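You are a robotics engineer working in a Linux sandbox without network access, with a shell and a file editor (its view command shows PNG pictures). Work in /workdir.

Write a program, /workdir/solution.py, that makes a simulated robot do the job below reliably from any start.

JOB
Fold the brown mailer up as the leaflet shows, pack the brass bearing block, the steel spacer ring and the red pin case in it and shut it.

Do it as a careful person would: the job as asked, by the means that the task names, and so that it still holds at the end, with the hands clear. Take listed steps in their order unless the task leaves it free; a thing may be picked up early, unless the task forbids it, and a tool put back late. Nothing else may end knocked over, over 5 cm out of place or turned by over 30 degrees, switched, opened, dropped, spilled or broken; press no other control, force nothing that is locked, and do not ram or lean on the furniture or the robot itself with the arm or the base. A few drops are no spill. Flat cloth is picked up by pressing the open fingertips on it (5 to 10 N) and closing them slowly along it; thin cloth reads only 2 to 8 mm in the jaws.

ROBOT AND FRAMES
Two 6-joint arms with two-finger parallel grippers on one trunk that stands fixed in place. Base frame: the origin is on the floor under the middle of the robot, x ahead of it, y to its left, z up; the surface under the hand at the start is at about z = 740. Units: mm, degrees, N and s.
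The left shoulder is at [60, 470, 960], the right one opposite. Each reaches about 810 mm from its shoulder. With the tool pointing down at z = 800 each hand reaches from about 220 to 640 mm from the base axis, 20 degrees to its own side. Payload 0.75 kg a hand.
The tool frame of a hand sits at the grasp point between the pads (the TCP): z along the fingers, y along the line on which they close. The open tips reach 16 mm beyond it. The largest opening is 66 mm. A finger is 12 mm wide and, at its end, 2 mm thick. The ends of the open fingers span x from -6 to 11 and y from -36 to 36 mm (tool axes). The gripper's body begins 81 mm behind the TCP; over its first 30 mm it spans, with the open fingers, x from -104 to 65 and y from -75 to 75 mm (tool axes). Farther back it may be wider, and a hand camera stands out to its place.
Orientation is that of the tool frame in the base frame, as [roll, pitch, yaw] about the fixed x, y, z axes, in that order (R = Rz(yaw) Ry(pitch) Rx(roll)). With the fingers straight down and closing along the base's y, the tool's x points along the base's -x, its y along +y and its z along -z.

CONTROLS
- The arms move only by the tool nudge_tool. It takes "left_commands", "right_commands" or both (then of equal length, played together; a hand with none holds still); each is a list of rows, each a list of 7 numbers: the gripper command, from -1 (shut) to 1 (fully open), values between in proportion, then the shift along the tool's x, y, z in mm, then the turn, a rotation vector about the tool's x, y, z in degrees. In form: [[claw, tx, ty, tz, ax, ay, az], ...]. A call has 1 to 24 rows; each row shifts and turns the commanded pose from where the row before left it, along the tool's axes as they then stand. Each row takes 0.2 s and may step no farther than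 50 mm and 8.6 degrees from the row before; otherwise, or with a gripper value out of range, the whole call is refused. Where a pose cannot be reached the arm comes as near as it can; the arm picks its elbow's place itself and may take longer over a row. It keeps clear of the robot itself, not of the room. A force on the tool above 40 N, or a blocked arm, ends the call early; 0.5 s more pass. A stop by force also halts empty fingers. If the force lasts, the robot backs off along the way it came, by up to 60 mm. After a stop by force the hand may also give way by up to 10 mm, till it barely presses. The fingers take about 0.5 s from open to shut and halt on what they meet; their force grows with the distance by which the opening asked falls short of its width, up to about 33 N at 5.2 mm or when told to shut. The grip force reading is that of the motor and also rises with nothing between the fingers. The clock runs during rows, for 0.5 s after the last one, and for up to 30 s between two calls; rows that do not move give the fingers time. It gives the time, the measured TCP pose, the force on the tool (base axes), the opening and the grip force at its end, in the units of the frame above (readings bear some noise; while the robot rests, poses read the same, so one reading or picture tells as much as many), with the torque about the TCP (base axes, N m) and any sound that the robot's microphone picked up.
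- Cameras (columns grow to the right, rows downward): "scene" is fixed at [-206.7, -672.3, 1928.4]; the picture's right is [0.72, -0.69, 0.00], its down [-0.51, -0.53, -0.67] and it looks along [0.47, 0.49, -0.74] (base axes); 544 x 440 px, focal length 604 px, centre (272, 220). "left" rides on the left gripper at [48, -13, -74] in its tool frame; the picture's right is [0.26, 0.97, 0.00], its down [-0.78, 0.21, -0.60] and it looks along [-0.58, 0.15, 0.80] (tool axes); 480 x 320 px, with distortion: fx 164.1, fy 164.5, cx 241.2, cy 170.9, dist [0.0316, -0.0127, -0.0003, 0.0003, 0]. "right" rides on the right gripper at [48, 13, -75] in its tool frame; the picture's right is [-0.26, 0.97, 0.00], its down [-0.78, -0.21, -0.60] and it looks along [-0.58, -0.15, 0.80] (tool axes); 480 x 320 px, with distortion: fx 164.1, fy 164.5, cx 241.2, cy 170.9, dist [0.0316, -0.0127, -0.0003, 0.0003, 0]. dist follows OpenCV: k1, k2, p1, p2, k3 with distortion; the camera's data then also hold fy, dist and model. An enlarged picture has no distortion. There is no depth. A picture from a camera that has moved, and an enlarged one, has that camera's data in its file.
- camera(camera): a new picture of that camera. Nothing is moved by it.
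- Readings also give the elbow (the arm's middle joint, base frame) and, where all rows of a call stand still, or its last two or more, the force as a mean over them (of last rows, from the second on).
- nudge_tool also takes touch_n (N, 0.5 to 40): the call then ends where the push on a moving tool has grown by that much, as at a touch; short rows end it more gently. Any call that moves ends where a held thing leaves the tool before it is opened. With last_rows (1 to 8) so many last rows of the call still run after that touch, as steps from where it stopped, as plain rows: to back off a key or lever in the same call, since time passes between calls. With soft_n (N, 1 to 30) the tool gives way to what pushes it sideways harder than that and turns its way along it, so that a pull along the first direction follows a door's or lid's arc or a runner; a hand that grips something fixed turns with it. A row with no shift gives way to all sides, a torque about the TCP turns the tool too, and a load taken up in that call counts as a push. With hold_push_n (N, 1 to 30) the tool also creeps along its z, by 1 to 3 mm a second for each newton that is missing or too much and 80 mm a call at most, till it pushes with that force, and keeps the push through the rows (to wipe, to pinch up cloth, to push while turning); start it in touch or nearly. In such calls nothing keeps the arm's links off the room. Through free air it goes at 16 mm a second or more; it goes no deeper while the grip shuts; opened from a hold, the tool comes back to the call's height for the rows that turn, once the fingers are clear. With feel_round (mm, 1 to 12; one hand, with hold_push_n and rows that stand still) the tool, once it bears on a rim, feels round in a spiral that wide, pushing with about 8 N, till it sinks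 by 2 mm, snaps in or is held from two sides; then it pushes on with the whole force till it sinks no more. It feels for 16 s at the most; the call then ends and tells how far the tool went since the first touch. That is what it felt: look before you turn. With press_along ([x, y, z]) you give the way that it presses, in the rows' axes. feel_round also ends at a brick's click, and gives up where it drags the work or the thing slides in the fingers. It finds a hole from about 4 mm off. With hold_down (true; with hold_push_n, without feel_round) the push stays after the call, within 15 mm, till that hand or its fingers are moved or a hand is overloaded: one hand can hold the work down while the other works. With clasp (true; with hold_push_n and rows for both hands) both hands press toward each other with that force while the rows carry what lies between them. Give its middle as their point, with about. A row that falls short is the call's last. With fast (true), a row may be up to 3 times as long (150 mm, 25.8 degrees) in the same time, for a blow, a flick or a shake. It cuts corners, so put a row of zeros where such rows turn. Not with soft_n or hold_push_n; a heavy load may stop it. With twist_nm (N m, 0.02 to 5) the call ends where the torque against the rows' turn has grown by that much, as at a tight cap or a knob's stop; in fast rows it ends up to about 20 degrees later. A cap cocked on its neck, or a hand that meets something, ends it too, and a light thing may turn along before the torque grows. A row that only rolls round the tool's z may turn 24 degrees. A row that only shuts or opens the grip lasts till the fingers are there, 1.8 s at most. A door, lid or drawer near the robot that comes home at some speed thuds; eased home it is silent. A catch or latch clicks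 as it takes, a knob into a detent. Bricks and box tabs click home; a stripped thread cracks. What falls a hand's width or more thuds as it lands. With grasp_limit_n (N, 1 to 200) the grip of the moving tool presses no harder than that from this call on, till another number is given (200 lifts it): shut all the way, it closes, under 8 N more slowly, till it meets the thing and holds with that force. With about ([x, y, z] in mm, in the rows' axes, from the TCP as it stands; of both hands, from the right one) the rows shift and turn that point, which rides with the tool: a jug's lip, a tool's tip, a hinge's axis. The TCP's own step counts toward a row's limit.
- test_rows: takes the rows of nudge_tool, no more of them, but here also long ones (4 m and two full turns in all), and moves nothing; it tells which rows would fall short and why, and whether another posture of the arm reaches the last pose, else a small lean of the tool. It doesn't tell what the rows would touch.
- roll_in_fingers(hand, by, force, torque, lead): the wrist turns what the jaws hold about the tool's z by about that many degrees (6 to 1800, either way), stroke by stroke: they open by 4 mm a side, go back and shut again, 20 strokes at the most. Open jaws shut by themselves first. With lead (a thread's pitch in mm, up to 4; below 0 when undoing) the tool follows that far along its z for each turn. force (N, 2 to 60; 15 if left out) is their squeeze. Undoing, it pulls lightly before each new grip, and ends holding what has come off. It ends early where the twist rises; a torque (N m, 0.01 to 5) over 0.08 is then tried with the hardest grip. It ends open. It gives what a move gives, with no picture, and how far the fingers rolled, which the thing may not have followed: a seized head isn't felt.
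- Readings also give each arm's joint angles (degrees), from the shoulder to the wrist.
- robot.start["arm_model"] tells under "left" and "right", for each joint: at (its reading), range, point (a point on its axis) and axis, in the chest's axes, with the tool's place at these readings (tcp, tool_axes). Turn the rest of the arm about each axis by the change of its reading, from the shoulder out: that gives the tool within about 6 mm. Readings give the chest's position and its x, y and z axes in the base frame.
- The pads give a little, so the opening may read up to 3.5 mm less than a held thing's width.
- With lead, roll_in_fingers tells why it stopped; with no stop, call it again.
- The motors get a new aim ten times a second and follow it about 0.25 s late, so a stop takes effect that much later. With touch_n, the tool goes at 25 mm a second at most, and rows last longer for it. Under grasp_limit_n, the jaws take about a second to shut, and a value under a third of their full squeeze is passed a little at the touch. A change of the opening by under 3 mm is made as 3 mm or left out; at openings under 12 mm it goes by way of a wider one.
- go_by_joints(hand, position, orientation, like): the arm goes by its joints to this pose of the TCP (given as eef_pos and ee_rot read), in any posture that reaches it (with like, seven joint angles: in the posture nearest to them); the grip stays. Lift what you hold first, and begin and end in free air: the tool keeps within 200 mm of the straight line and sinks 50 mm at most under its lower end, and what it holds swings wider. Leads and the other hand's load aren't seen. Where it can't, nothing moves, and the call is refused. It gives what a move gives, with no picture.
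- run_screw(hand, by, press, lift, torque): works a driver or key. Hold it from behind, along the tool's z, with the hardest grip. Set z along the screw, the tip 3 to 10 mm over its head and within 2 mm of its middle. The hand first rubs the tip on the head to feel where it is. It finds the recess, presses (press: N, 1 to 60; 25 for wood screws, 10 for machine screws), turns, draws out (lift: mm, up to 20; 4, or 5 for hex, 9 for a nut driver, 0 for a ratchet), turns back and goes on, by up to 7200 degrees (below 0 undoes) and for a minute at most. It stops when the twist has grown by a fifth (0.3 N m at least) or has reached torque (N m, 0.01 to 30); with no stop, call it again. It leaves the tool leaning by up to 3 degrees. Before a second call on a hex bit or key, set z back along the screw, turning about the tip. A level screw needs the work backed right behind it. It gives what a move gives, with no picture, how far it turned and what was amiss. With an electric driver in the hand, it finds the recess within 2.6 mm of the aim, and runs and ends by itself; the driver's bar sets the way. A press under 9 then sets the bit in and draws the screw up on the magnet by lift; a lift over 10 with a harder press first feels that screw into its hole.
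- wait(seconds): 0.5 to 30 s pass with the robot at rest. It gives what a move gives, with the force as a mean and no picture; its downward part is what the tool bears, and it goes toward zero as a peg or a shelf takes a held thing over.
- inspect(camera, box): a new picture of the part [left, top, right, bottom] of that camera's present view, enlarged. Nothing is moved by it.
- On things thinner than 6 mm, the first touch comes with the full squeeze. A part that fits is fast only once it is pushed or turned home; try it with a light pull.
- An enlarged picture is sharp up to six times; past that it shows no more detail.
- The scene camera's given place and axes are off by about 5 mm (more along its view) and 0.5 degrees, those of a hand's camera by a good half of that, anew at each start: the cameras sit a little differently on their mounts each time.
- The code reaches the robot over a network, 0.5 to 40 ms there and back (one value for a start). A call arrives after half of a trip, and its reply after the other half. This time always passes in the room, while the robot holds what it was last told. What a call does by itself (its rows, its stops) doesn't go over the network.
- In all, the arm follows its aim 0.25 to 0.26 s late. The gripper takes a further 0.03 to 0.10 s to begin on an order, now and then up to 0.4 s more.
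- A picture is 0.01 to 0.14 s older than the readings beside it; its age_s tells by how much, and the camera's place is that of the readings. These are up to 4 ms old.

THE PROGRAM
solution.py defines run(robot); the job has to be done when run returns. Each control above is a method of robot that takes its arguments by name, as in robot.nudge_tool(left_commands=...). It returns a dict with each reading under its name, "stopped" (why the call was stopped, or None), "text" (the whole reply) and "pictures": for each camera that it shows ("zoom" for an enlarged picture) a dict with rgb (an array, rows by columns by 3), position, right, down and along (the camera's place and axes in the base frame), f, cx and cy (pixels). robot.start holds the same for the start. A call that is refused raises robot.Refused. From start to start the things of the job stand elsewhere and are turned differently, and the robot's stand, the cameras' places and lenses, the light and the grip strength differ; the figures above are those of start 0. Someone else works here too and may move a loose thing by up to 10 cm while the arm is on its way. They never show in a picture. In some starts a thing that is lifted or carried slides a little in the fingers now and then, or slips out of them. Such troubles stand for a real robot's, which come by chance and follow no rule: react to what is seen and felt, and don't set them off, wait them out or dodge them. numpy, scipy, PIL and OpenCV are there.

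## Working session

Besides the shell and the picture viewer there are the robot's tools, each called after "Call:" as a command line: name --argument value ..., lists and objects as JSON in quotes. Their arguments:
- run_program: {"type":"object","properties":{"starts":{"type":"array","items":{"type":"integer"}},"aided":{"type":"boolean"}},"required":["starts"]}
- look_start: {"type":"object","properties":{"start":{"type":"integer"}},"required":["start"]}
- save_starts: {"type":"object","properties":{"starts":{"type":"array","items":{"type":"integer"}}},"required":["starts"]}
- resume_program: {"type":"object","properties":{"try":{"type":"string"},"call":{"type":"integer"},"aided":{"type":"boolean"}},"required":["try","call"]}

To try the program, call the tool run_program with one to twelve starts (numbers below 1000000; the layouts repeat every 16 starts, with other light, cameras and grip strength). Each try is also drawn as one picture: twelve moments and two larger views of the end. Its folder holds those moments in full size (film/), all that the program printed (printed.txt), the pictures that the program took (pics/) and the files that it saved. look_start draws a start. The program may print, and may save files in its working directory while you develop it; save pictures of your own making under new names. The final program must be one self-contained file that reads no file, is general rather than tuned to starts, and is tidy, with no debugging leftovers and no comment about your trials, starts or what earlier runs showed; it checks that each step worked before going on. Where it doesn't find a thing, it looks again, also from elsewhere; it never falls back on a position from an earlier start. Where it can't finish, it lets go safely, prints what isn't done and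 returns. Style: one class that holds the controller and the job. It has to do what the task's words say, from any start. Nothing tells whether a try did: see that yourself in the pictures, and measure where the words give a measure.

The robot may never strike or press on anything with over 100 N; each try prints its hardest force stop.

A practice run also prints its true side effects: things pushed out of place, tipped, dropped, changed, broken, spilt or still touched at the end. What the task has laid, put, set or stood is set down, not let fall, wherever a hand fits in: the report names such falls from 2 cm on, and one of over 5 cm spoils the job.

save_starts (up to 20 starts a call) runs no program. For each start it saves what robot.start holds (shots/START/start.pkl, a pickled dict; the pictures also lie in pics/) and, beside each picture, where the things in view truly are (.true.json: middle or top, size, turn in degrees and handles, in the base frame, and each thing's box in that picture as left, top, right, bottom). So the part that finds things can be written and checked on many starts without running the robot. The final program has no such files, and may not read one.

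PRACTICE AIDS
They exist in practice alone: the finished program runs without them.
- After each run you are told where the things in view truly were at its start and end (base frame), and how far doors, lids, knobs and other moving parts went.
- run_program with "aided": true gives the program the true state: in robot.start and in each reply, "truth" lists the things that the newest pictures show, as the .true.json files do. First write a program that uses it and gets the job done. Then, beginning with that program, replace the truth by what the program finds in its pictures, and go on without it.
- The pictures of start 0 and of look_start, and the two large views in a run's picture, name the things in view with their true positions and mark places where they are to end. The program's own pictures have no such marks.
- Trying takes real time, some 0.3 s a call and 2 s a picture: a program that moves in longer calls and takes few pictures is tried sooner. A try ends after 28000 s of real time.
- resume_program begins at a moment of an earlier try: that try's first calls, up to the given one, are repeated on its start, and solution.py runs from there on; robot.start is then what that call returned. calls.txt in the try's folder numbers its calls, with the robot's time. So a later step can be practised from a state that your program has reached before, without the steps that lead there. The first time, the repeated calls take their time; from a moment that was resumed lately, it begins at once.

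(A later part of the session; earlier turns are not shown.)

```bash
cd /workdir && ls && wc -l src/*
```

```text
an1.py
an10.py
an11.py
an12.py
an13.py
an14.py
an2.pkl
an2.py
an3.py
an4.py
an5.py
an6.py
an7.py
an8.py
an9.py
build.py
clr.py
cmd92.py
dev
ed.py
fallback1.py
final.py
geo.py
ik.py
kin.py
last.sh
lf.py
pics
rect.py
rs.py
rs2.py
runs
sheet.py
shots
sim.py
sm.sh
solution.py
src
src_ok1
src_ok2
src_ok3
src_ok4
src_ok5
src_ok6
st
start0
t.py
t1.py
t2.py
t_cal.py
  174 src/a_head.py
  207 src/b_arm.py
  318 src/c_see.py
  484 src/d_job.py
  152 src/e_pack.py
  117 src/f_lid.py
   65 src/g_work.py
  112 src/wrap.py
 1629 total
```

```bash
cd /workdir && cat src/a_head.py src/b_arm.py
```

```text
"""Fold a roll-end mailer, pack three parts in it and shut it, with two soft arms."""
import contextlib
import itertools
import re

import cv2
import numpy as np
from scipy.ndimage import map_coordinates
from scipy.optimize import least_squares
from scipy.spatial.transform import Rotation

TABLE = 740.0
CARD = 2.9
HANDS = ("left", "right")
SIDE = {"left": 1, "right": -1}
OTHER = {"left": "right", "right": "left"}
X, Y, Z = np.eye(3)

RING, BLOCK, CASE = "steel spacer ring", "brass bearing block", "red pin case"
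ITEMS = {RING: (50, 50, 16), BLOCK: (70, 34, 16), CASE: (92, 18, 18)}
PLACES = {RING: (-22, 7), CASE: (5, 54), BLOCK: (5, -45)}  # on the mailer's floor
LEAN = 16  # of the hand, away from the lid, when it packs an item
ATTEMPTS = 3  # at each step
LOOSE = 8  # a hinge whose angle is known no better than this is searched for all the way round
HOVER = 55  # height from which a hand looks at an item

# Arm. Poses are those of the middle of the shut fingertips, which lies at TIP in the tool frame.
TIP = np.array([2.5, 0.0, 16.0])
JOINTS = [0, 1, 3, 4, 5, 6]
STIFFNESS = np.array([60, 200, 220, 30, 50, 10])  # N m per radian
SAG = np.array([0, 0.16, 0.21, 0.58, 0.41, 0.3]) / 100  # degrees per mm of the hand's lever
ELBOW_SAG = 0.19 / 100
FRICTION = np.array([0.29, 0.37, 0.25, 0.25, 0.2, 0.38])  # degrees
LOAD_FRICTION = np.array([0, 0.37, 0.51, 0.17, 0, 0])  # share of the sag
# Outline (x, |y|) of the open fingertips for the finger far from and near to the hand's camera.
FINGER_ENDS = ([(-9.0, 37.7), (-2.7, 33.3), (7.6, 33.3), (5.7, 41.5)],
               [(-9.0, 35.5), (-2.5, 33.2), (7.8, 33.7), (5.0, 41.5)])


def make_panels():
    """The blank in the mailer's frame (x to the lid, y to the left): parent, hinge point, axis, outline."""
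    def strip(x0, x1, y0, y1):
        return [(x0, y0), (x1, y0), (x1, y1), (x0, y1)]

    ear = [(69.5, 105), (69.5, 164), (73, 167.3), (122, 167.3), (135, 142), (137, 105)]
    wing = [(142, 97.3), (144, 112), (152, 127), (168, 144), (196, 161), (240, 161), (262, 97.3)]
    tuck = [(268.8, 92.5), (318, 92.5), (331, 87), (336, 74)]
    panels = {"floor": (None, None, None, strip(-66.5, 66.5, -108.3, 108.3)),
              "front": ("floor", -66.5 * X, Y, strip(-139.8, -66.5, -105.5, 105.5)),
              "back": ("floor", 66.5 * X, -Y, strip(66.5, 139.8, -105.5, 105.5)),
              "lid": ("back", 139.8 * X, -Y, strip(139.8, 268.8, -97.5, 97.5)),
              "tuck": ("lid", 268.8 * X, -Y, tuck + [(x, -y) for x, y in tuck[::-1]])}
    for hand, s in SIDE.items():
        for name, parent, hinge, outline in (
                ("front ear", "front", 104.8, [(-x, y) for x, y in ear]),
                ("back ear", "back", 104.8, ear),
                ("wing", "lid", 97.3, wing),
                ("outer", "floor", 108.3, strip(-68, 68, 108.3, 181.3)),
                ("top", hand + " outer", 181.3, strip(-64, 64, 181.3, 188.1)),
                ("inner", hand + " top", 188.1, [(-64, 188.1), (64, 188.1), (61, 260), (-61, 260)])):
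            panels[f"{hand} {name}"] = (parent, s * hinge * Y, s * X, [(x, s * y) for x, y in outline])
    return panels


PANELS = make_panels()
HINGES = list(PANELS)[1:]
PLACE = ("x", "y", "yaw")


def sin(degrees):
    return np.sin(np.radians(degrees))


def cos(degrees):
    return np.cos(np.radians(degrees))


def unit(v):
    return np.asarray(v, float) / np.linalg.norm(v, axis=-1, keepdims=True)


def way(azimuth, elevation, side=1):
    """A direction, with the azimuth counted from x toward one side."""
    return np.array([cos(elevation) * cos(azimuth), side * cos(elevation) * sin(azimuth), sin(elevation)])


def frame(rotation=np.eye(3), origin=(0, 0, 0)):
    pose = np.eye(4)
    pose[:3, :3], pose[:3, 3] = rotation, origin
    return pose


def rotation(vector):
    """Matrix of a rotation vector in degrees."""
    return cv2.Rodrigues(np.radians(np.asarray(vector, float)))[0]


def rotation_vector(matrix):
    return Rotation.from_matrix(matrix[:3, :3]).as_rotvec(degrees=True)


def turn(axis, degrees, point=np.zeros(3)):
    """The motion that turns about an axis through a point."""
    matrix = rotation(np.multiply(axis, degrees))
    return frame(matrix, point - matrix @ point)


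def nudge(six):
    return frame(rotation(six[3:]), six[:3])


def carry(pose, points):
    return np.asarray(points, float) @ pose[:3, :3].T + pose[:3, 3]


def blend(a, b, share):
    return frame(a[:3, :3] @ rotation(share * rotation_vector(a[:3, :3].T @ b[:3, :3])),
                 a[:3, 3] + share * (b[:3, 3] - a[:3, 3]))


def folded(panel, *angles):
    """The motion that a panel of the flat blank undergoes when the hinges up to it are bent by these angles."""
    if not angles:
        return np.eye(4)
    parent, point, axis, _ = PANELS[panel]
    return folded(parent, *angles[:-1]) @ turn(axis, angles[-1], point + CARD / 2 * Z)


def along_outline(corners, spacing, closed=True):
    """Points spread along a polygon in the plane z = 0, and its direction at each."""
    corners = np.c_[np.array(corners, float), np.zeros(len(corners))]
    points, ways = [], []
    for a, b in list(zip(corners, np.roll(corners, -1, 0)))[:None if closed else -1]:
        count = max(1, round(np.linalg.norm(b - a) / spacing))
        points += [a + (b - a) * k / count for k in range(count)]
        ways += [unit(b - a)] * count
    return np.array(points), np.array(ways)


class Trouble(Exception):
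    """A step did not work."""


class Packer:
    def __init__(self, robot):
        self.robot = robot
        self.now = robot.start
        chest = frame(np.array(self.now["chest axes"]).T, self.now["chest position"])
        self.arm = {}
        for hand in HANDS:
            model = self.now["arm_model"][hand]
            tool = frame(Rotation.from_matrix(np.array(model["tool_axes"]).T).as_matrix(), model["tcp"])
            self.arm[hand] = {"zero": np.array(model["at"])[JOINTS], "range": np.array(model["range"])[JOINTS],
                              "points": carry(chest, np.array(model["point"])[JOINTS]), "tool": chest @ tool,
                              "axes": unit(np.array(model["axis"])[JOINTS]) @ chest[:3, :3].T}
        self.offset = {hand: np.zeros(6) for hand in HANDS}  # true less read joint angles
        self.tip = {hand: TIP.copy() for hand in HANDS}
        self.mount = {camera: np.zeros(6) for camera in HANDS + ("scene",)}  # errors of the cameras' places
        self.overview = robot.start["pictures"]["scene"]
        self.clicks = 0
        self.adrift = set()  # hands whose commanded pose is in doubt after a stop
        self.load = None  # the item being carried
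        self.items = {}  # x, y and yaw of each
        self.cast = dict.fromkeys(self.mount, np.array([4.3, 4.45, 4.6]))  # the table's colour in each camera, as logarithms
        self.grip = {hand: self.now[hand + "_grip_width"] for hand in HANDS}
        self.goal, self.aim, self.sent, self.play, self.trim, self.push, self.strain = ({} for _ in range(7))
        for hand in HANDS:
            self.accept(hand)
        self.shape = dict.fromkeys([*PLACE, *HINGES], 0.0)
        rims = [along_outline(panel[3], 6) for panel in PANELS.values()]
        self.rim = np.vstack([points for points, _ in rims])
        self.rim_way = np.vstack([ways for _, ways in rims])
        self.rim_panel = np.concatenate([np.full(len(points), k) for k, (points, _) in enumerate(rims)])

    # ------------------------------------------------------------------ arms

    def chain(self, hand, angles):
        """The tool's frame and the joints' axes and points at these joint angles."""
        arm, pose, axes, points = self.arm[hand], np.eye(4), [], []
        for axis, point, angle in zip(arm["axes"], arm["points"], angles - arm["zero"]):
            axes.append(pose[:3, :3] @ axis)
            points.append(carry(pose, point))
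            pose = pose @ turn(axis, angle, point)
        return pose @ arm["tool"], np.array(axes), np.array(points)

    def solve(self, hand, pose, angles):
        """True joint angles near the given ones that put the fingertips at a pose, and the miss in mm."""
        for _ in range(40):
            tool, axes, points = self.chain(hand, angles)
            tip = carry(tool, self.tip[hand])
            miss = np.r_[pose[:3, 3] - tip, 3 * rotation_vector(pose[:3, :3] @ tool[:3, :3].T)]
            if np.linalg.norm(miss) < 0.05:
                break
            slopes = np.r_[np.radians(np.cross(axes, tip - points)).T, 3 * axes.T]
            damping = 0.01 + 0.1 * min(30, np.linalg.norm(miss))
            step = np.linalg.solve(slopes.T @ slopes + damping * np.eye(6), slopes.T @ miss)
            angles = np.clip(angles + step * min(1, 15 / np.abs(step).max()), *self.arm[hand]["range"].T)
        return angles, np.linalg.norm(miss)

    def read_angles(self, hand):
        return np.array(self.now[hand + "_joint angles"])[JOINTS]

    def where(self, hand):
        """The fingertips' measured pose."""
        return self.chain(hand, self.read_angles(hand) + self.offset[hand])[0] @ frame(origin=self.tip[hand])

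    def accept(self, hand):
        """Take the pose where the hand has come to rest as its command."""
        self.goal[hand] = self.read_angles(hand) + self.offset[hand]
        self.aim[hand] = self.where(hand)
        self.sent[hand] = self.chain(hand, self.read_angles(hand))[0]
        self.play[hand], self.trim[hand], self.strain[hand] = np.zeros((3, 6))
        self.push[hand] = np.zeros(3)

    def command(self, hand, angles, push=np.zeros(3)):
        """Joint angles to ask for, so that the soft arm reaches these and exerts a force there."""
        tool, axes, points = self.chain(hand, angles)
        strain = np.degrees(np.cross(axes, carry(tool, self.tip[hand]) - points) @ push / 1000 / STIFFNESS)
        step = angles + strain - self.goal[hand] - self.strain[hand]
        self.goal[hand], self.strain[hand], self.push[hand] = angles, strain, push
        self.play[hand] = np.clip(self.play[hand] + step / 0.25, -1, 1)
        self.trim[hand] *= np.exp(-np.abs(step) / 12)
        sag = SAG * (axes * np.cross(Z, carry(tool, -110 * Z) - points)).sum(1)
        sag[1] += ELBOW_SAG * axes[1] @ np.cross(Z, points[2] - points[1])
        drag = (FRICTION + LOAD_FRICTION * np.abs(sag)) * self.play[hand]
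        return angles + strain - self.offset[hand] - sag + drag + self.trim[hand]

    def call(self, control, **arguments):
        reply = getattr(self.robot, control)(**arguments)
        if "left_eef_pos" in reply:
            self.now = reply
        self.clicks += str(reply.get("heard")).count("click")
        return reply

    def posture(self, hand, pose):
        """The joint angles with the least twisted wrist that give a pose."""
        heading = np.degrees(np.arctan2(abs(pose[1, 3] - self.arm[hand]["points"][0, 1]), pose[0, 3]))
        found = [self.solve(hand, pose, np.array([heading, 20, 100, twist, 55, roll]))
                 for twist in (0, 70) for roll in (-110, 0, 110)]
        found = [angles for angles, miss in found if miss < 1]
        if not found:
            raise Trouble(f"the {hand} arm does not reach {pose[:3, 3].round()}")
        return min(found, key=lambda q: abs(q[3]) + 0.3 * abs(q[5]) + 500 * (q[4] < 0))

    def travel(self, poses, grips=None, **options):
        """Go straight through free air, turning the hands the way round that their joints allow."""
        paths = {}
        for hand, pose in poses.items():
            start, end = self.goal[hand], self.posture(hand, pose)
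            paths[hand] = [frame(self.chain(hand, start + share * (end - start))[0][:3, :3], blend(self.aim[hand], pose, share)[:3, 3])
                           for share in (1 / 3, 2 / 3)] + [pose]
        self.move(paths, grips, mm=42, degrees=7.8, **options)

    def swing(self, hand, pose):
        """Go through free air by the joints."""
        angles = self.posture(hand, pose)
        asked = self.command(hand, angles)
        self.aim[hand], self.sent[hand] = pose, self.chain(hand, asked)[0]
        self.adrift.discard(hand)
        reply = self.call("go_by_joints", hand=hand, position=self.sent[hand][:3, 3].tolist(),
                          orientation=Rotation.from_matrix(self.sent[hand][:3, :3]).as_euler("xyz", True).tolist(),
                          like=np.insert(asked, 2, 0).tolist())
        if reply["stopped"]:
            self.halted(*HANDS)
            raise Trouble(f"the {hand} arm was stopped: {reply['stopped']}")

    def move(self, paths, grips=None, pushes=None, mm=32, degrees=6.5, rest=0, **options):
        """Lead the fingertips straight through poses, given by hand, at so many mm and degrees a row.

        grips gives the opening in mm (one, or one for each pose), pushes the force at each pose
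        (mailer's axes, else none), and rest a number of still rows at the end.
        """
        grips = grips or {}
        self.grip.update({hand: grip for hand, grip in grips.items() if np.isscalar(grip)})
        paths = {hand: np.reshape(path, (-1, 4, 4)) for hand, path in ({hand: self.aim[hand] for hand in grips} | paths).items()}
        legs = max(map(len, paths.values()))
        loads = {hand: np.c_[np.broadcast_to((pushes or {}).get(hand, 0), (legs, 3)) @ self.box[:3, :3].T,
                             np.broadcast_to(grips.get(hand, self.grip[hand]), legs)] for hand in paths}
        steps = [{hand: (self.aim[hand], np.r_[self.push[hand], self.grip[hand]]) for hand in paths}]
        for leg in range(legs):
            ends = {hand: (*steps[-1][hand], path[min(leg, len(path) - 1)], loads[hand][leg]) for hand, path in paths.items()}
            count = 1 + int(max(max(np.linalg.norm((b - a)[:3, 3]) / mm, np.linalg.norm((g - f)[:3]) / 4,
                                    np.linalg.norm(rotation_vector(a[:3, :3].T @ b[:3, :3])) / degrees)
                                for a, f, b, g in ends.values()) - 1e-6)
            steps += [{hand: (blend(a, b, share), f + share * (g - f)) for hand, (a, f, b, g) in ends.items()}
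                      for share in np.linspace(0, 1, count + 1)[1:]]
        self.perform(steps[1:] + steps[-1:] * rest, options)

    def perform(self, steps, options):
        """Send steps to the robot. Go on after a row that fell a little short, or where card gave way in the jaws."""
        stumbles = 0
        while steps:
            rows, owners = {hand: [] for hand in steps[0]}, []
            for k, step in enumerate(steps):
                if len(owners) > 21:
                    break
                for hand, part in self.rows_for(step).items():
                    rows[hand] += part
                owners += [k] * len(part)
            for first in range(0, len(owners), 24):
                reply = self.call("nudge_tool", **{h + "_commands": rows[h][first:first + 24] for h in rows}, **options)
                stop = reply["stopped"] or " ".join(str(reply[key]) for key in reply if "out of reach" in key)
                if stop:
                    break
            if not stop:
                steps = steps[owners[-1] + 1:]
                continue
            idle = {hand: (self.aim[hand], np.r_[self.push[hand], self.grip[hand]]) for hand in HANDS if reply["stopped"]}
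            self.halted(*(idle or rows))
            row, stumbles = re.search(r"row (\d+)", stop), stumbles + 1
            if reply["stopped"]:
                harmless = "held thing" in stop and not self.load
            else:
                harmless = all(float(mm) < 15 for mm in re.findall(r"short by ([\d.]+) mm", stop))
            if stumbles > 3 or not row or not harmless:
                raise Trouble(f"a move was stopped: {stop}")
            steps = [idle | step for step in steps[owners[first + int(row[1]) - 1] + (not idle):]]

    def halted(self, *hands):
        """Take up the measured poses of hands that have been stopped on their way."""
        for hand in hands:
            self.accept(hand)
        self.adrift.update(hands)

    def rows_for(self, step):
        """The rows that bring each hand to a pose, with a force and an opening."""
        targets, rows = {}, {hand: [] for hand in step}
        for hand, (self.aim[hand], (*push, self.grip[hand])) in step.items():
            angles, miss = self.solve(hand, self.aim[hand], self.goal[hand])
            self.note_miss(hand, miss)
            targets[hand] = self.chain(hand, self.command(hand, angles, np.array(push)))[0]
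        shifts = [np.linalg.inv(self.sent[hand]) @ targets[hand] for hand in step]
        parts = 1 + int(max(max(np.linalg.norm(s[:3, 3]) / 49, np.linalg.norm(rotation_vector(s)) / 8.5) for s in shifts))
        for hand, target in targets.items():
            for part in range(parts, 0, -1):
                pose = blend(self.sent[hand], target, 1 / part)
                shift = np.linalg.inv(self.sent[hand]) @ pose
                self.sent[hand] = pose
                claw = float(np.clip(self.grip[hand] / 33 - 1, -1, 1))
                rows[hand].append([claw, *shift[:3, 3].tolist(), *rotation_vector(shift).tolist()])
        return rows

    def note_miss(self, hand, miss):
        pass

    def settle(self, *hands, within=1.0):
        """In free air, work off what the hands still lag behind their aims."""
        for _ in range(3):
            late = [h for h in hands if np.linalg.norm((self.where(h) - self.aim[h])[:3, 3]) > within]
            if not late:
                return
            for hand in late:
                lag = self.goal[hand] - self.offset[hand] - self.read_angles(hand)
                lag[np.abs(lag) < 0.07] = 0
                self.trim[hand] += np.where(lag * self.play[hand] > 0, np.clip(lag, -1.5, 1.5), 0.4 * lag)
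                self.play[hand] = np.where(lag != 0, np.sign(lag), self.play[hand])
            self.move({hand: self.aim[hand] for hand in late})

    def shifted(self, hand, way):
        """The hand's aim, shifted along the mailer's axes."""
        return frame(origin=self.box[:3, :3] @ np.asarray(way, float)) @ self.aim[hand]

    def pose(self, hand, point, azimuth, elevation, roll, within=None):
        """A fingertip pose in the mailer's frame (or within another), with y counted toward the hand's own side.

        Azimuth and elevation point from the fingertips to the wrist. At roll 0 the hand's camera is
        underneath, at 90 it is on the side toward which the azimuth grows.
        """
        s = SIDE[hand]
        z = -way(azimuth, elevation, s)
        x = cos(roll) * way(azimuth, elevation - 90, s) + sin(roll) * way(azimuth + 90, 0, s)
        return (self.box if within is None else within) @ frame(np.c_[x, np.cross(z, x), z], np.multiply(point, (1, s, 1)))

    @property
    def box(self):
        return self.base_of(self.shape)

    @staticmethod
    def base_of(shape):
        return frame(rotation(shape["yaw"] * Z), (shape["x"], shape["y"], TABLE))
```

```bash
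cd /workdir && cat src/c_see.py
```

```text
    # ---------------------------------------------------------------- vision

    def view(self, camera, zoom_on=None, half=300):
        """Take a picture, free of distortion; of the scene, enlarged round a point if one is given."""
        if zoom_on is None:
            shot = self.call("camera", camera=camera)["pictures"][camera]
        else:
            whole = self.overview
            ray = np.asarray(zoom_on) - whole["position"]
            scale = whole["f"] / (ray @ whole["along"])
            middle = np.array([whole["cx"] + scale * ray @ whole["right"], whole["cy"] + scale * ray @ whole["down"]])
            size = np.array(whole["rgb"].shape[1::-1], float)
            span = size / 2 * min(1, 2 * half * scale / size[1])
            middle = np.clip(middle, span, size - span)
            shot = self.call("inspect", camera=camera, box=[*(middle - span), *(middle + span)])["pictures"]["zoom"]
        return self.develop(camera, shot)

    def develop(self, camera, shot):
        """Work out a picture's colours against the table's: its warmth is 0 on the table and 1 on the card."""
        lens = np.array([[shot["f"], 0, shot["cx"] - 0.5], [0, shot.get("fy") or shot["f"], shot["cy"] - 0.5], [0, 0, 1]])
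        rgb = np.asarray(shot["rgb"], np.uint8)
        if shot.get("dist") is not None:
            rgb = cv2.undistort(rgb, lens, np.array(shot["dist"], float))
        light = np.log(cv2.GaussianBlur(rgb.astype(np.float32), (0, 0), 0.7) + 6)
        lit = light.max(2) > np.log(40)
        bluish = light[lit & ((light - self.cast[camera]) @ (1, 0, -1) < 0.17)]
        if len(bluish) > 0.05 * lit.size:
            self.cast[camera] = np.median(bluish - bluish[:, 1:2], 0) + np.median(bluish[:, 1])
        red, green, blue = np.moveaxis(light - self.cast[camera], 2, 0)
        warmth = (red - blue) / 0.8
        card = lit & (warmth > 0.77) & (warmth < 1.45)
        return {"camera": camera, "rgb": rgb, "lens": lens, "light": light, "warmth": warmth, "green": green - (red + blue) / 2,
                "shine": green, "vote": card.astype(np.float32) - (lit & (warmth < 0.22)),
                "given": frame(np.array([shot["right"], shot["down"], shot["along"]]).T, shot["position"]),
                "angles": self.read_angles(camera) if camera in HANDS else None}

    def eye(self, view, offset=None, mount=None):
        """The true place of a picture's camera."""
        camera = view["camera"]
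        pose = view["given"] @ nudge(self.mount[camera] if mount is None else mount)
        if camera in HANDS:
            true = view["angles"] + (self.offset[camera] if offset is None else offset)
            pose = self.chain(camera, true)[0] @ np.linalg.inv(self.chain(camera, view["angles"])[0]) @ pose
        return pose

    @staticmethod
    def project(view, eye, points):
        """Pixels and depths of points."""
        local = (points - eye[:3, 3]) @ eye[:3, :3] @ view["lens"].T
        return local[..., :2] / np.maximum(local[..., 2:], 1), local[..., 2]

    def panel_frames(self, shape):
        frames = {"floor": self.base_of(shape) @ frame(origin=CARD / 2 * Z)}
        for name in HINGES:
            parent, point, axis, _ = PANELS[name]
            frames[name] = frames[parent] @ turn(axis, shape[name], point)
        return frames

    def edges(self, shape):
        """The rims of both faces of all panels, and the rims' directions, in the base frame."""
        frames = np.array(list(self.panel_frames(shape).values()))[self.rim_panel, :3]
        middle = np.einsum("nij,nj->ni", frames[..., :3], self.rim) + frames[..., 3]
        face = frames[..., 2] * (CARD / 2 - 0.2)
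        return np.stack([middle + face, middle - face]), np.einsum("nij,nj->ni", frames[..., :3], self.rim_way)

    def silhouette(self, view, eye, rims):
        pixels, depth = self.project(view, eye, rims)
        mask = np.zeros(view["vote"].shape, np.uint8)
        pixels = np.round(pixels * 8).astype(np.int32)
        for k in range(len(PANELS)):
            seen = pixels[(depth > 20) & (self.rim_panel == k)]
            if len(seen) > 2:
                cv2.fillConvexPoly(mask, cv2.convexHull(seen), 1, cv2.LINE_8, 3)
        return mask

    def overlap(self, views, eyes, shape):
        """How well the mailer's silhouettes cover the card's colour and spare the table's."""
        rims = self.edges(shape)[0]
        return sum(float(view["vote"].ravel() @ self.silhouette(view, eye, rims).ravel()) for view, eye in zip(views, eyes))

    @staticmethod
    def climb(score, x, steps, rounds=4):
        """Raise a score by steps along each coordinate, halving them from round to round."""
        x, best = np.array(x, float), score(x)
        for level in range(rounds):
            for _ in range(8):
                before = best
                for k in np.flatnonzero(steps):
                    for sign in (1, -1):
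                        trial = x.copy()
                        trial[k] += sign * steps[k] / 2 ** level
                        value = score(trial)
                        if value > best:
                            x, best = trial, value
                            break
                if best == before:
                    break
        return x

    @staticmethod
    def find_steps(image, pixels, normals, width, inner, outer):
        """Where the image falls, from over inner to under outer, along normals near the pixels."""
        taps = np.arange(-width - 3, width + 3.01, 0.5)
        spots = pixels[:, None] + normals[:, None] * taps[:, None]
        values = map_coordinates(image, [spots[..., 1], spots[..., 0]], order=1, cval=np.nan)
        fall = np.nan_to_num(values[:, 4:-8] - values[:, 8:-4])
        fall *= (values[:, :-12] > inner) & (values[:, 12:] < outer)
        peak, rows = np.clip(fall.argmax(1), 1, fall.shape[1] - 2), np.arange(len(pixels))
        a, b, c = fall[rows, peak - 1], fall[rows, peak], fall[rows, peak + 1]
        shift = taps[6 + peak] + np.clip(0.25 * (a - c) / np.minimum(a - 2 * b + c, -1e-6), -0.3, 0.3) * (a * c > 0)
        return (b > 0.2) & (b >= np.maximum(a, c)), pixels + normals * shift[:, None]

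    def match(self, view, eye, shape, width):
        """Pair points of the mailer's silhouette with the card's edges in a picture."""
        rims, ways = self.edges(shape)
        mask = self.silhouette(view, eye, rims)
        pixels, depth = self.project(view, eye, rims)
        tangent = self.project(view, eye, rims[0] + ways)[0] - pixels[0]
        normals = unit(tangent[:, ::-1] * (1, -1) + 1e-9)
        inside = [map_coordinates(mask, (pixels.mean(0) + reach * normals).T[::-1], order=0, cval=2)
                  for sign in (1, -1) for reach in [sign * (2 + np.abs(((pixels[0] - pixels[1]) * normals).sum(1, keepdims=True)) / 2)]]
        index = np.flatnonzero((inside[0] + inside[1] == 1) & (depth.min(0) > 30))
        normals = normals[index] * np.where(inside[0][index], -1, 1)[:, None]
        face = (((pixels[1] - pixels[0])[index] * normals).sum(1) > 0).astype(int)
        found, spots = self.find_steps(view["warmth"], pixels[face, index], normals, width, 0.72, 0.3)
        return face[found], index[found], spots[found], normals[found]

    def refine(self, views, build, x, mean, spread, widths):
        """Fit the numbers x, from which build makes the cameras' places and the mailer's shape, to the edges.

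        Gives the numbers, their standard deviations and the count of edge points that fit.
        """
        for width in widths:
            eyes, shape = build(x)
            pairs = [self.match(view, eye, shape, width) for view, eye in zip(views, eyes)]

            def misses(x):
                eyes, shape = build(x)
                rims = self.edges(shape)[0]
                return np.concatenate([((self.project(view, eye, rims[face, index])[0] - spots) * normals).sum(1)
                                       for view, eye, (face, index, spots, normals) in zip(views, eyes, pairs)])

            for _ in range(3):
                miss = misses(x)
                slopes = np.array([misses(x + step) - miss for step in np.eye(len(x)) * 0.02]).T / 0.02
                weight = 0.5 / (1 + (miss / (width / 3.5)) ** 2) ** 2
                normal = slopes.T * weight @ slopes + np.diag(spread ** -2.0)
                x = x - np.linalg.solve(normal, slopes.T @ (weight * miss) + (x - mean) / spread ** 2)
        return x, np.sqrt(np.diag(np.linalg.inv(normal))), int((np.abs(miss) < 1).sum())

    def plan(self, view, image, low, high, cell, height):
        """A map of what an image of a view shows in a level plane, and the cells' places."""
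        grid = np.stack(np.meshgrid(*(np.arange(a, b, cell) for a, b in zip(low, high)), indexing="ij"), -1)
        pixels, depth = self.project(view, self.eye(view), np.dstack([grid, np.full(grid.shape[:2], TABLE + height)]))
        pixels[depth < 20] = -9
        return cv2.remap(image.astype(np.float32), pixels.astype(np.float32), None, cv2.INTER_LINEAR), grid

    def search_blank(self, view):
        """Where the flat blank lies in a picture of the whole table."""
        cell, reach = 4, 360
        plan, grid = self.plan(view, view["vote"], (-300, -900), (1200, 900), cell, 0)
        best = (0, None)
        for yaw in range(-180, 180, 4):
            stencil = np.zeros((2 * reach // cell,) * 2, np.uint8)
            for *_, outline in PANELS.values():
                corners = (np.array(outline) @ rotation(yaw * Z)[:2, :2].T + reach) / cell
                cv2.fillConvexPoly(stencil, np.round(corners[:, ::-1] * 8).astype(np.int32), 1, cv2.LINE_8, 3)
            _, score, _, (j, i) = cv2.minMaxLoc(cv2.matchTemplate(plan, stencil.astype(np.float32), cv2.TM_CCORR))
            if score > max(best[0], 0.4 * stencil.sum()):
                best = (score, dict(zip(PLACE, [*(grid[i, j] + float(reach)), float(yaw)])))
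        return best[1]

    @staticmethod
    def item_votes(view, name):
        """1 where a picture shows an item's colour, -1 where it shows table or card."""
        warmth, green, shine = view["warmth"], view["green"], view["shine"]
        own = {BLOCK: (green > 0.16) & (warmth > 1.15), CASE: green < -0.13,
               RING: (np.abs(warmth - 0.37) < 0.13) & (np.abs(green) < 0.06) & (shine > -0.6)}[name]
        return np.where(own & (shine > -1.5), 1, -np.abs(view["vote"]))

    def search_item(self, view, name):
        """How well an item's shape and colour match a picture at best, from 0 to 1, and where."""
        length, width, height = ITEMS[name]
        cell, reach = 2.5, 60
        plan, grid = self.plan(view, self.item_votes(view, name), (100, -630), (900, 630), cell, height)
        cells = np.stack(np.meshgrid(*[np.arange(-reach, reach + 1, cell)] * 2, indexing="ij"), -1)
        best = (0, None)
        for yaw in (0,) if name == RING else range(0, 180, 10):
            along, across = np.abs(cells @ rotation(yaw * Z)[:2, :2]).transpose(2, 0, 1)
            radius = np.hypot(along, across)
            out = radius - width / 2 if name == RING else np.maximum(along - length / 2, across - width / 2)
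            hole = radius < {RING: 13, BLOCK: 8, CASE: 0}[name]
            parts = [(out < -1) & ~hole, (out > 3) & (out < 13)] + [radius < 8] * (name == RING)
            body, band, *bore = (cv2.matchTemplate(plan, np.float32(part / part.sum()), cv2.TM_CCORR) for part in parts)
            _, score, _, (j, i) = cv2.minMaxLoc(np.min([2 * body, (body - band) / 2, -2 * band] + [0.8 - hollow for hollow in bore], 0))
            if score > best[0]:
                best = (score, np.array([*(grid[i, j] + reach), yaw]))
        return best

    def fit_item(self, view, name, place):
        """Shift and turn an item till its silhouette covers its colour in a picture."""
        length, width, height = ITEMS[name]
        if name == RING:
            corners = [width / 2 * way(azimuth, 0) + height * Z for azimuth in range(0, 360, 15)]
        else:
            cut = 7 * (name == BLOCK)
            corners = [(sx * x, sy * y, z) for x, y in ((length / 2, width / 2 - cut), (length / 2 - cut, width / 2))
                       for sx in (1, -1) for sy in (1, -1) for z in (0, height)]
        votes, eye = self.item_votes(view, name), self.eye(view)

        def score(place):
            pixels = self.project(view, eye, carry(frame(rotation(place[2] * Z), (*place[:2], TABLE)), corners))[0]
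            mask = np.zeros(votes.shape, np.uint8)
            cv2.fillConvexPoly(mask, cv2.convexHull(np.round(pixels * 8).astype(np.int32)), 1, cv2.LINE_8, 3)
            return votes[mask > 0].sum()

        return self.climb(score, place, (3, 3, 4 * (name != RING)), 3)

    def spot(self, name, *views):
        """Update an item's place from the picture that shows it best; tells whether any does."""
        score, place, view = max(((*self.search_item(view, name), view) for view in views), key=lambda found: found[0])
        if score > 0.45:
            self.items[name] = self.fit_item(view, name, place)
        return score > 0.45

    def misfit(self, view, eye, shape):
        """The share of the mailer's pixels in a picture that speak against a shape."""
        mask = self.silhouette(view, eye, self.edges(shape)[0])
        inside, near = cv2.erode(mask, np.ones((5, 5))) > 0, cv2.dilate(mask, np.ones((41, 41))) > cv2.dilate(mask, np.ones((5, 5)))
        return ((view["vote"][inside] < 0).sum() + (view["vote"][near] > 0).sum()) / (1 + (view["vote"][inside] > 0).sum())

    def ignore_strays(self, view, eye):
        """Take the vote from patches of the card's colour that do not touch the mailer, such as the leaflet's drawings."""
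        card = view["vote"] > 0
        patches = cv2.connectedComponents(card.astype(np.uint8))[1]
        mailer = self.silhouette(view, eye, self.edges(self.shape)[0]) > 0
        view["vote"][card & ~np.isin(patches, patches[mailer])] = 0

    def search_mailer(self, views):
        """Find the mailer roughly, in the shape it is taken to have, after it has been moved."""
        eyes = [self.eye(view) for view in views]

        def score(place):
            return self.overlap(views, eyes, self.shape | dict(zip(PLACE, place)))

        last = np.array([self.shape[name] for name in PLACE])
        grid = itertools.product(range(-160, 161, 40), range(-200, 201, 40), range(-90, 91, 15))
        best = sorted((last + shift for shift in grid), key=score)[-3:]
        self.shape.update(zip(PLACE, max((self.climb(score, place, (20, 20, 8), 3) for place in best), key=score).tolist()))

    def fit_mailer(self, views, **spreads):
        """Update the mailer's place and the named hinges from pictures, the scene's first; tells whether they fit."""
        spreads = {"x": 12, "y": 12, "yaw": 4} | spreads
        names, eyes = list(spreads), [self.eye(view) for view in views]
        mean, spread = np.array([self.shape[name] for name in names], float), np.array(list(spreads.values()), float)
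        for view, eye in zip(views, eyes):
            self.ignore_strays(view, eye)

        def build(x):
            return eyes, self.shape | dict(zip(names, x))

        def score(x):
            return self.overlap(views, *build(x)) - 8 * (((x - mean) / spread) ** 2).sum()

        x = self.climb(score, mean, np.r_[spread[:3], 0 * spread[3:]], 1)
        for k in 2 * [k for k in range(3, len(x)) if spread[k] >= LOOSE]:
            x = max([x] + [np.r_[x[:k], angle, x[k + 1:]] for angle in range(0, 100, 14)], key=score)
        x = self.climb(score, x, np.where(spread > 3, np.minimum(spread, 12), 0), 3)
        surprising = np.abs(x - mean) > 3 * spread
        x, self.doubt, count = self.refine(views, build, x, np.where(surprising, x, mean), spread, (7, 4, 2.5))
        self.shape.update(zip(names, x.tolist()))
        return count > 40 and self.misfit(views[0], eyes[0], self.shape) < 0.2

    def calibrate(self, views):
        """Find the joints' offsets and the cameras' errors from pictures of the flat blank."""
        def build(x, views=views):
            offset, mount = dict(zip(HANDS, x[3:15].reshape(2, 6))), dict(zip(self.mount, x[15:].reshape(3, 6)))
            return ([self.eye(view, offset.get(view["camera"]), mount[view["camera"]]) for view in views],
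                    self.shape | dict(zip(PLACE, x)))

        spread = np.array([50, 50, 10] + [1, 0.5, 0.5, 2.5, 2, 4] * 2 + [4, 4, 4, 0.4, 0.4, 0.4] * 2 + [5, 5, 9, 0.5, 0.5, 0.5])
        mean = np.r_[self.shape["x"], self.shape["y"], self.shape["yaw"], np.zeros(30)]
        x = mean
        for k, hand in enumerate(HANDS):
            own, steps = [view for view in views if view["camera"] == hand], np.zeros(33)
            steps[3 + 6 * k:9 + 6 * k], steps[15 + 6 * k:18 + 6 * k] = (1, 0, 0.5, 3, 2, 4), 5
            x = self.climb(lambda x: self.overlap(own, *build(x, own)) - 50 * (((x - mean) / spread) ** 2).sum(), x, steps, 2)
        x, _, count = self.refine(views, build, x, mean, spread, (14, 9, 5, 3, 2))
        if count < 60 * len(views):
            raise Trouble("the blank's outline does not fit the pictures")
        self.offset, self.mount = dict(zip(HANDS, x[3:15].reshape(2, 6))), dict(zip(self.mount, x[15:].reshape(3, 6)))
        self.shape.update(zip(PLACE, x.tolist()))
        for hand in HANDS:
            self.tip[hand] = TIP + self.find_fingertips([view for view in views if view["camera"] == hand])
            self.goal[hand] = self.read_angles(hand) + self.offset[hand]
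            self.aim[hand] = self.where(hand)

    def find_fingertips(self, views):
        """How far the open fingertips lie off their nominal place, as their hand's camera sees them."""
        view, hand = views[0], views[0]["camera"]
        dark = -np.max([view["light"].max(2) for view in views], 0)
        eye = np.linalg.inv(self.chain(hand, view["angles"] + self.offset[hand])[0]) @ self.eye(view)
        points, outward = [], []
        for sign, outline in zip((SIDE[hand], -SIDE[hand]), FINGER_ENDS):
            rim, ways = along_outline(outline, 1, closed=False)
            points.append(rim * (1, sign, 1) + TIP[2] * Z)
            outward.append(np.cross(ways, Z) * (1, sign, 1))
        points, outward, shift = np.vstack(points), np.vstack(outward), self.mount[hand][:3] @ eye[:3, :3].T / 2
        for width in (12, 7, 4, 2):
            pixels = self.project(view, eye, points + shift)[0]
            tangent = self.project(view, eye, points + shift + np.cross(Z, outward))[0] - pixels
            normals = unit(tangent[:, ::-1] * (1, -1))
            normals *= np.sign((normals * (self.project(view, eye, points + shift + outward)[0] - pixels)).sum(1))[:, None]
            found, spots = self.find_steps(dark, pixels, normals, width, -np.log(60), -np.log(60))
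            shift = least_squares(lambda s: np.r_[((self.project(view, eye, points + s)[0] - spots) * normals).sum(1)[found], s / 2],
                                  shift, loss="soft_l1", f_scale=0.5).x
        return shift
```

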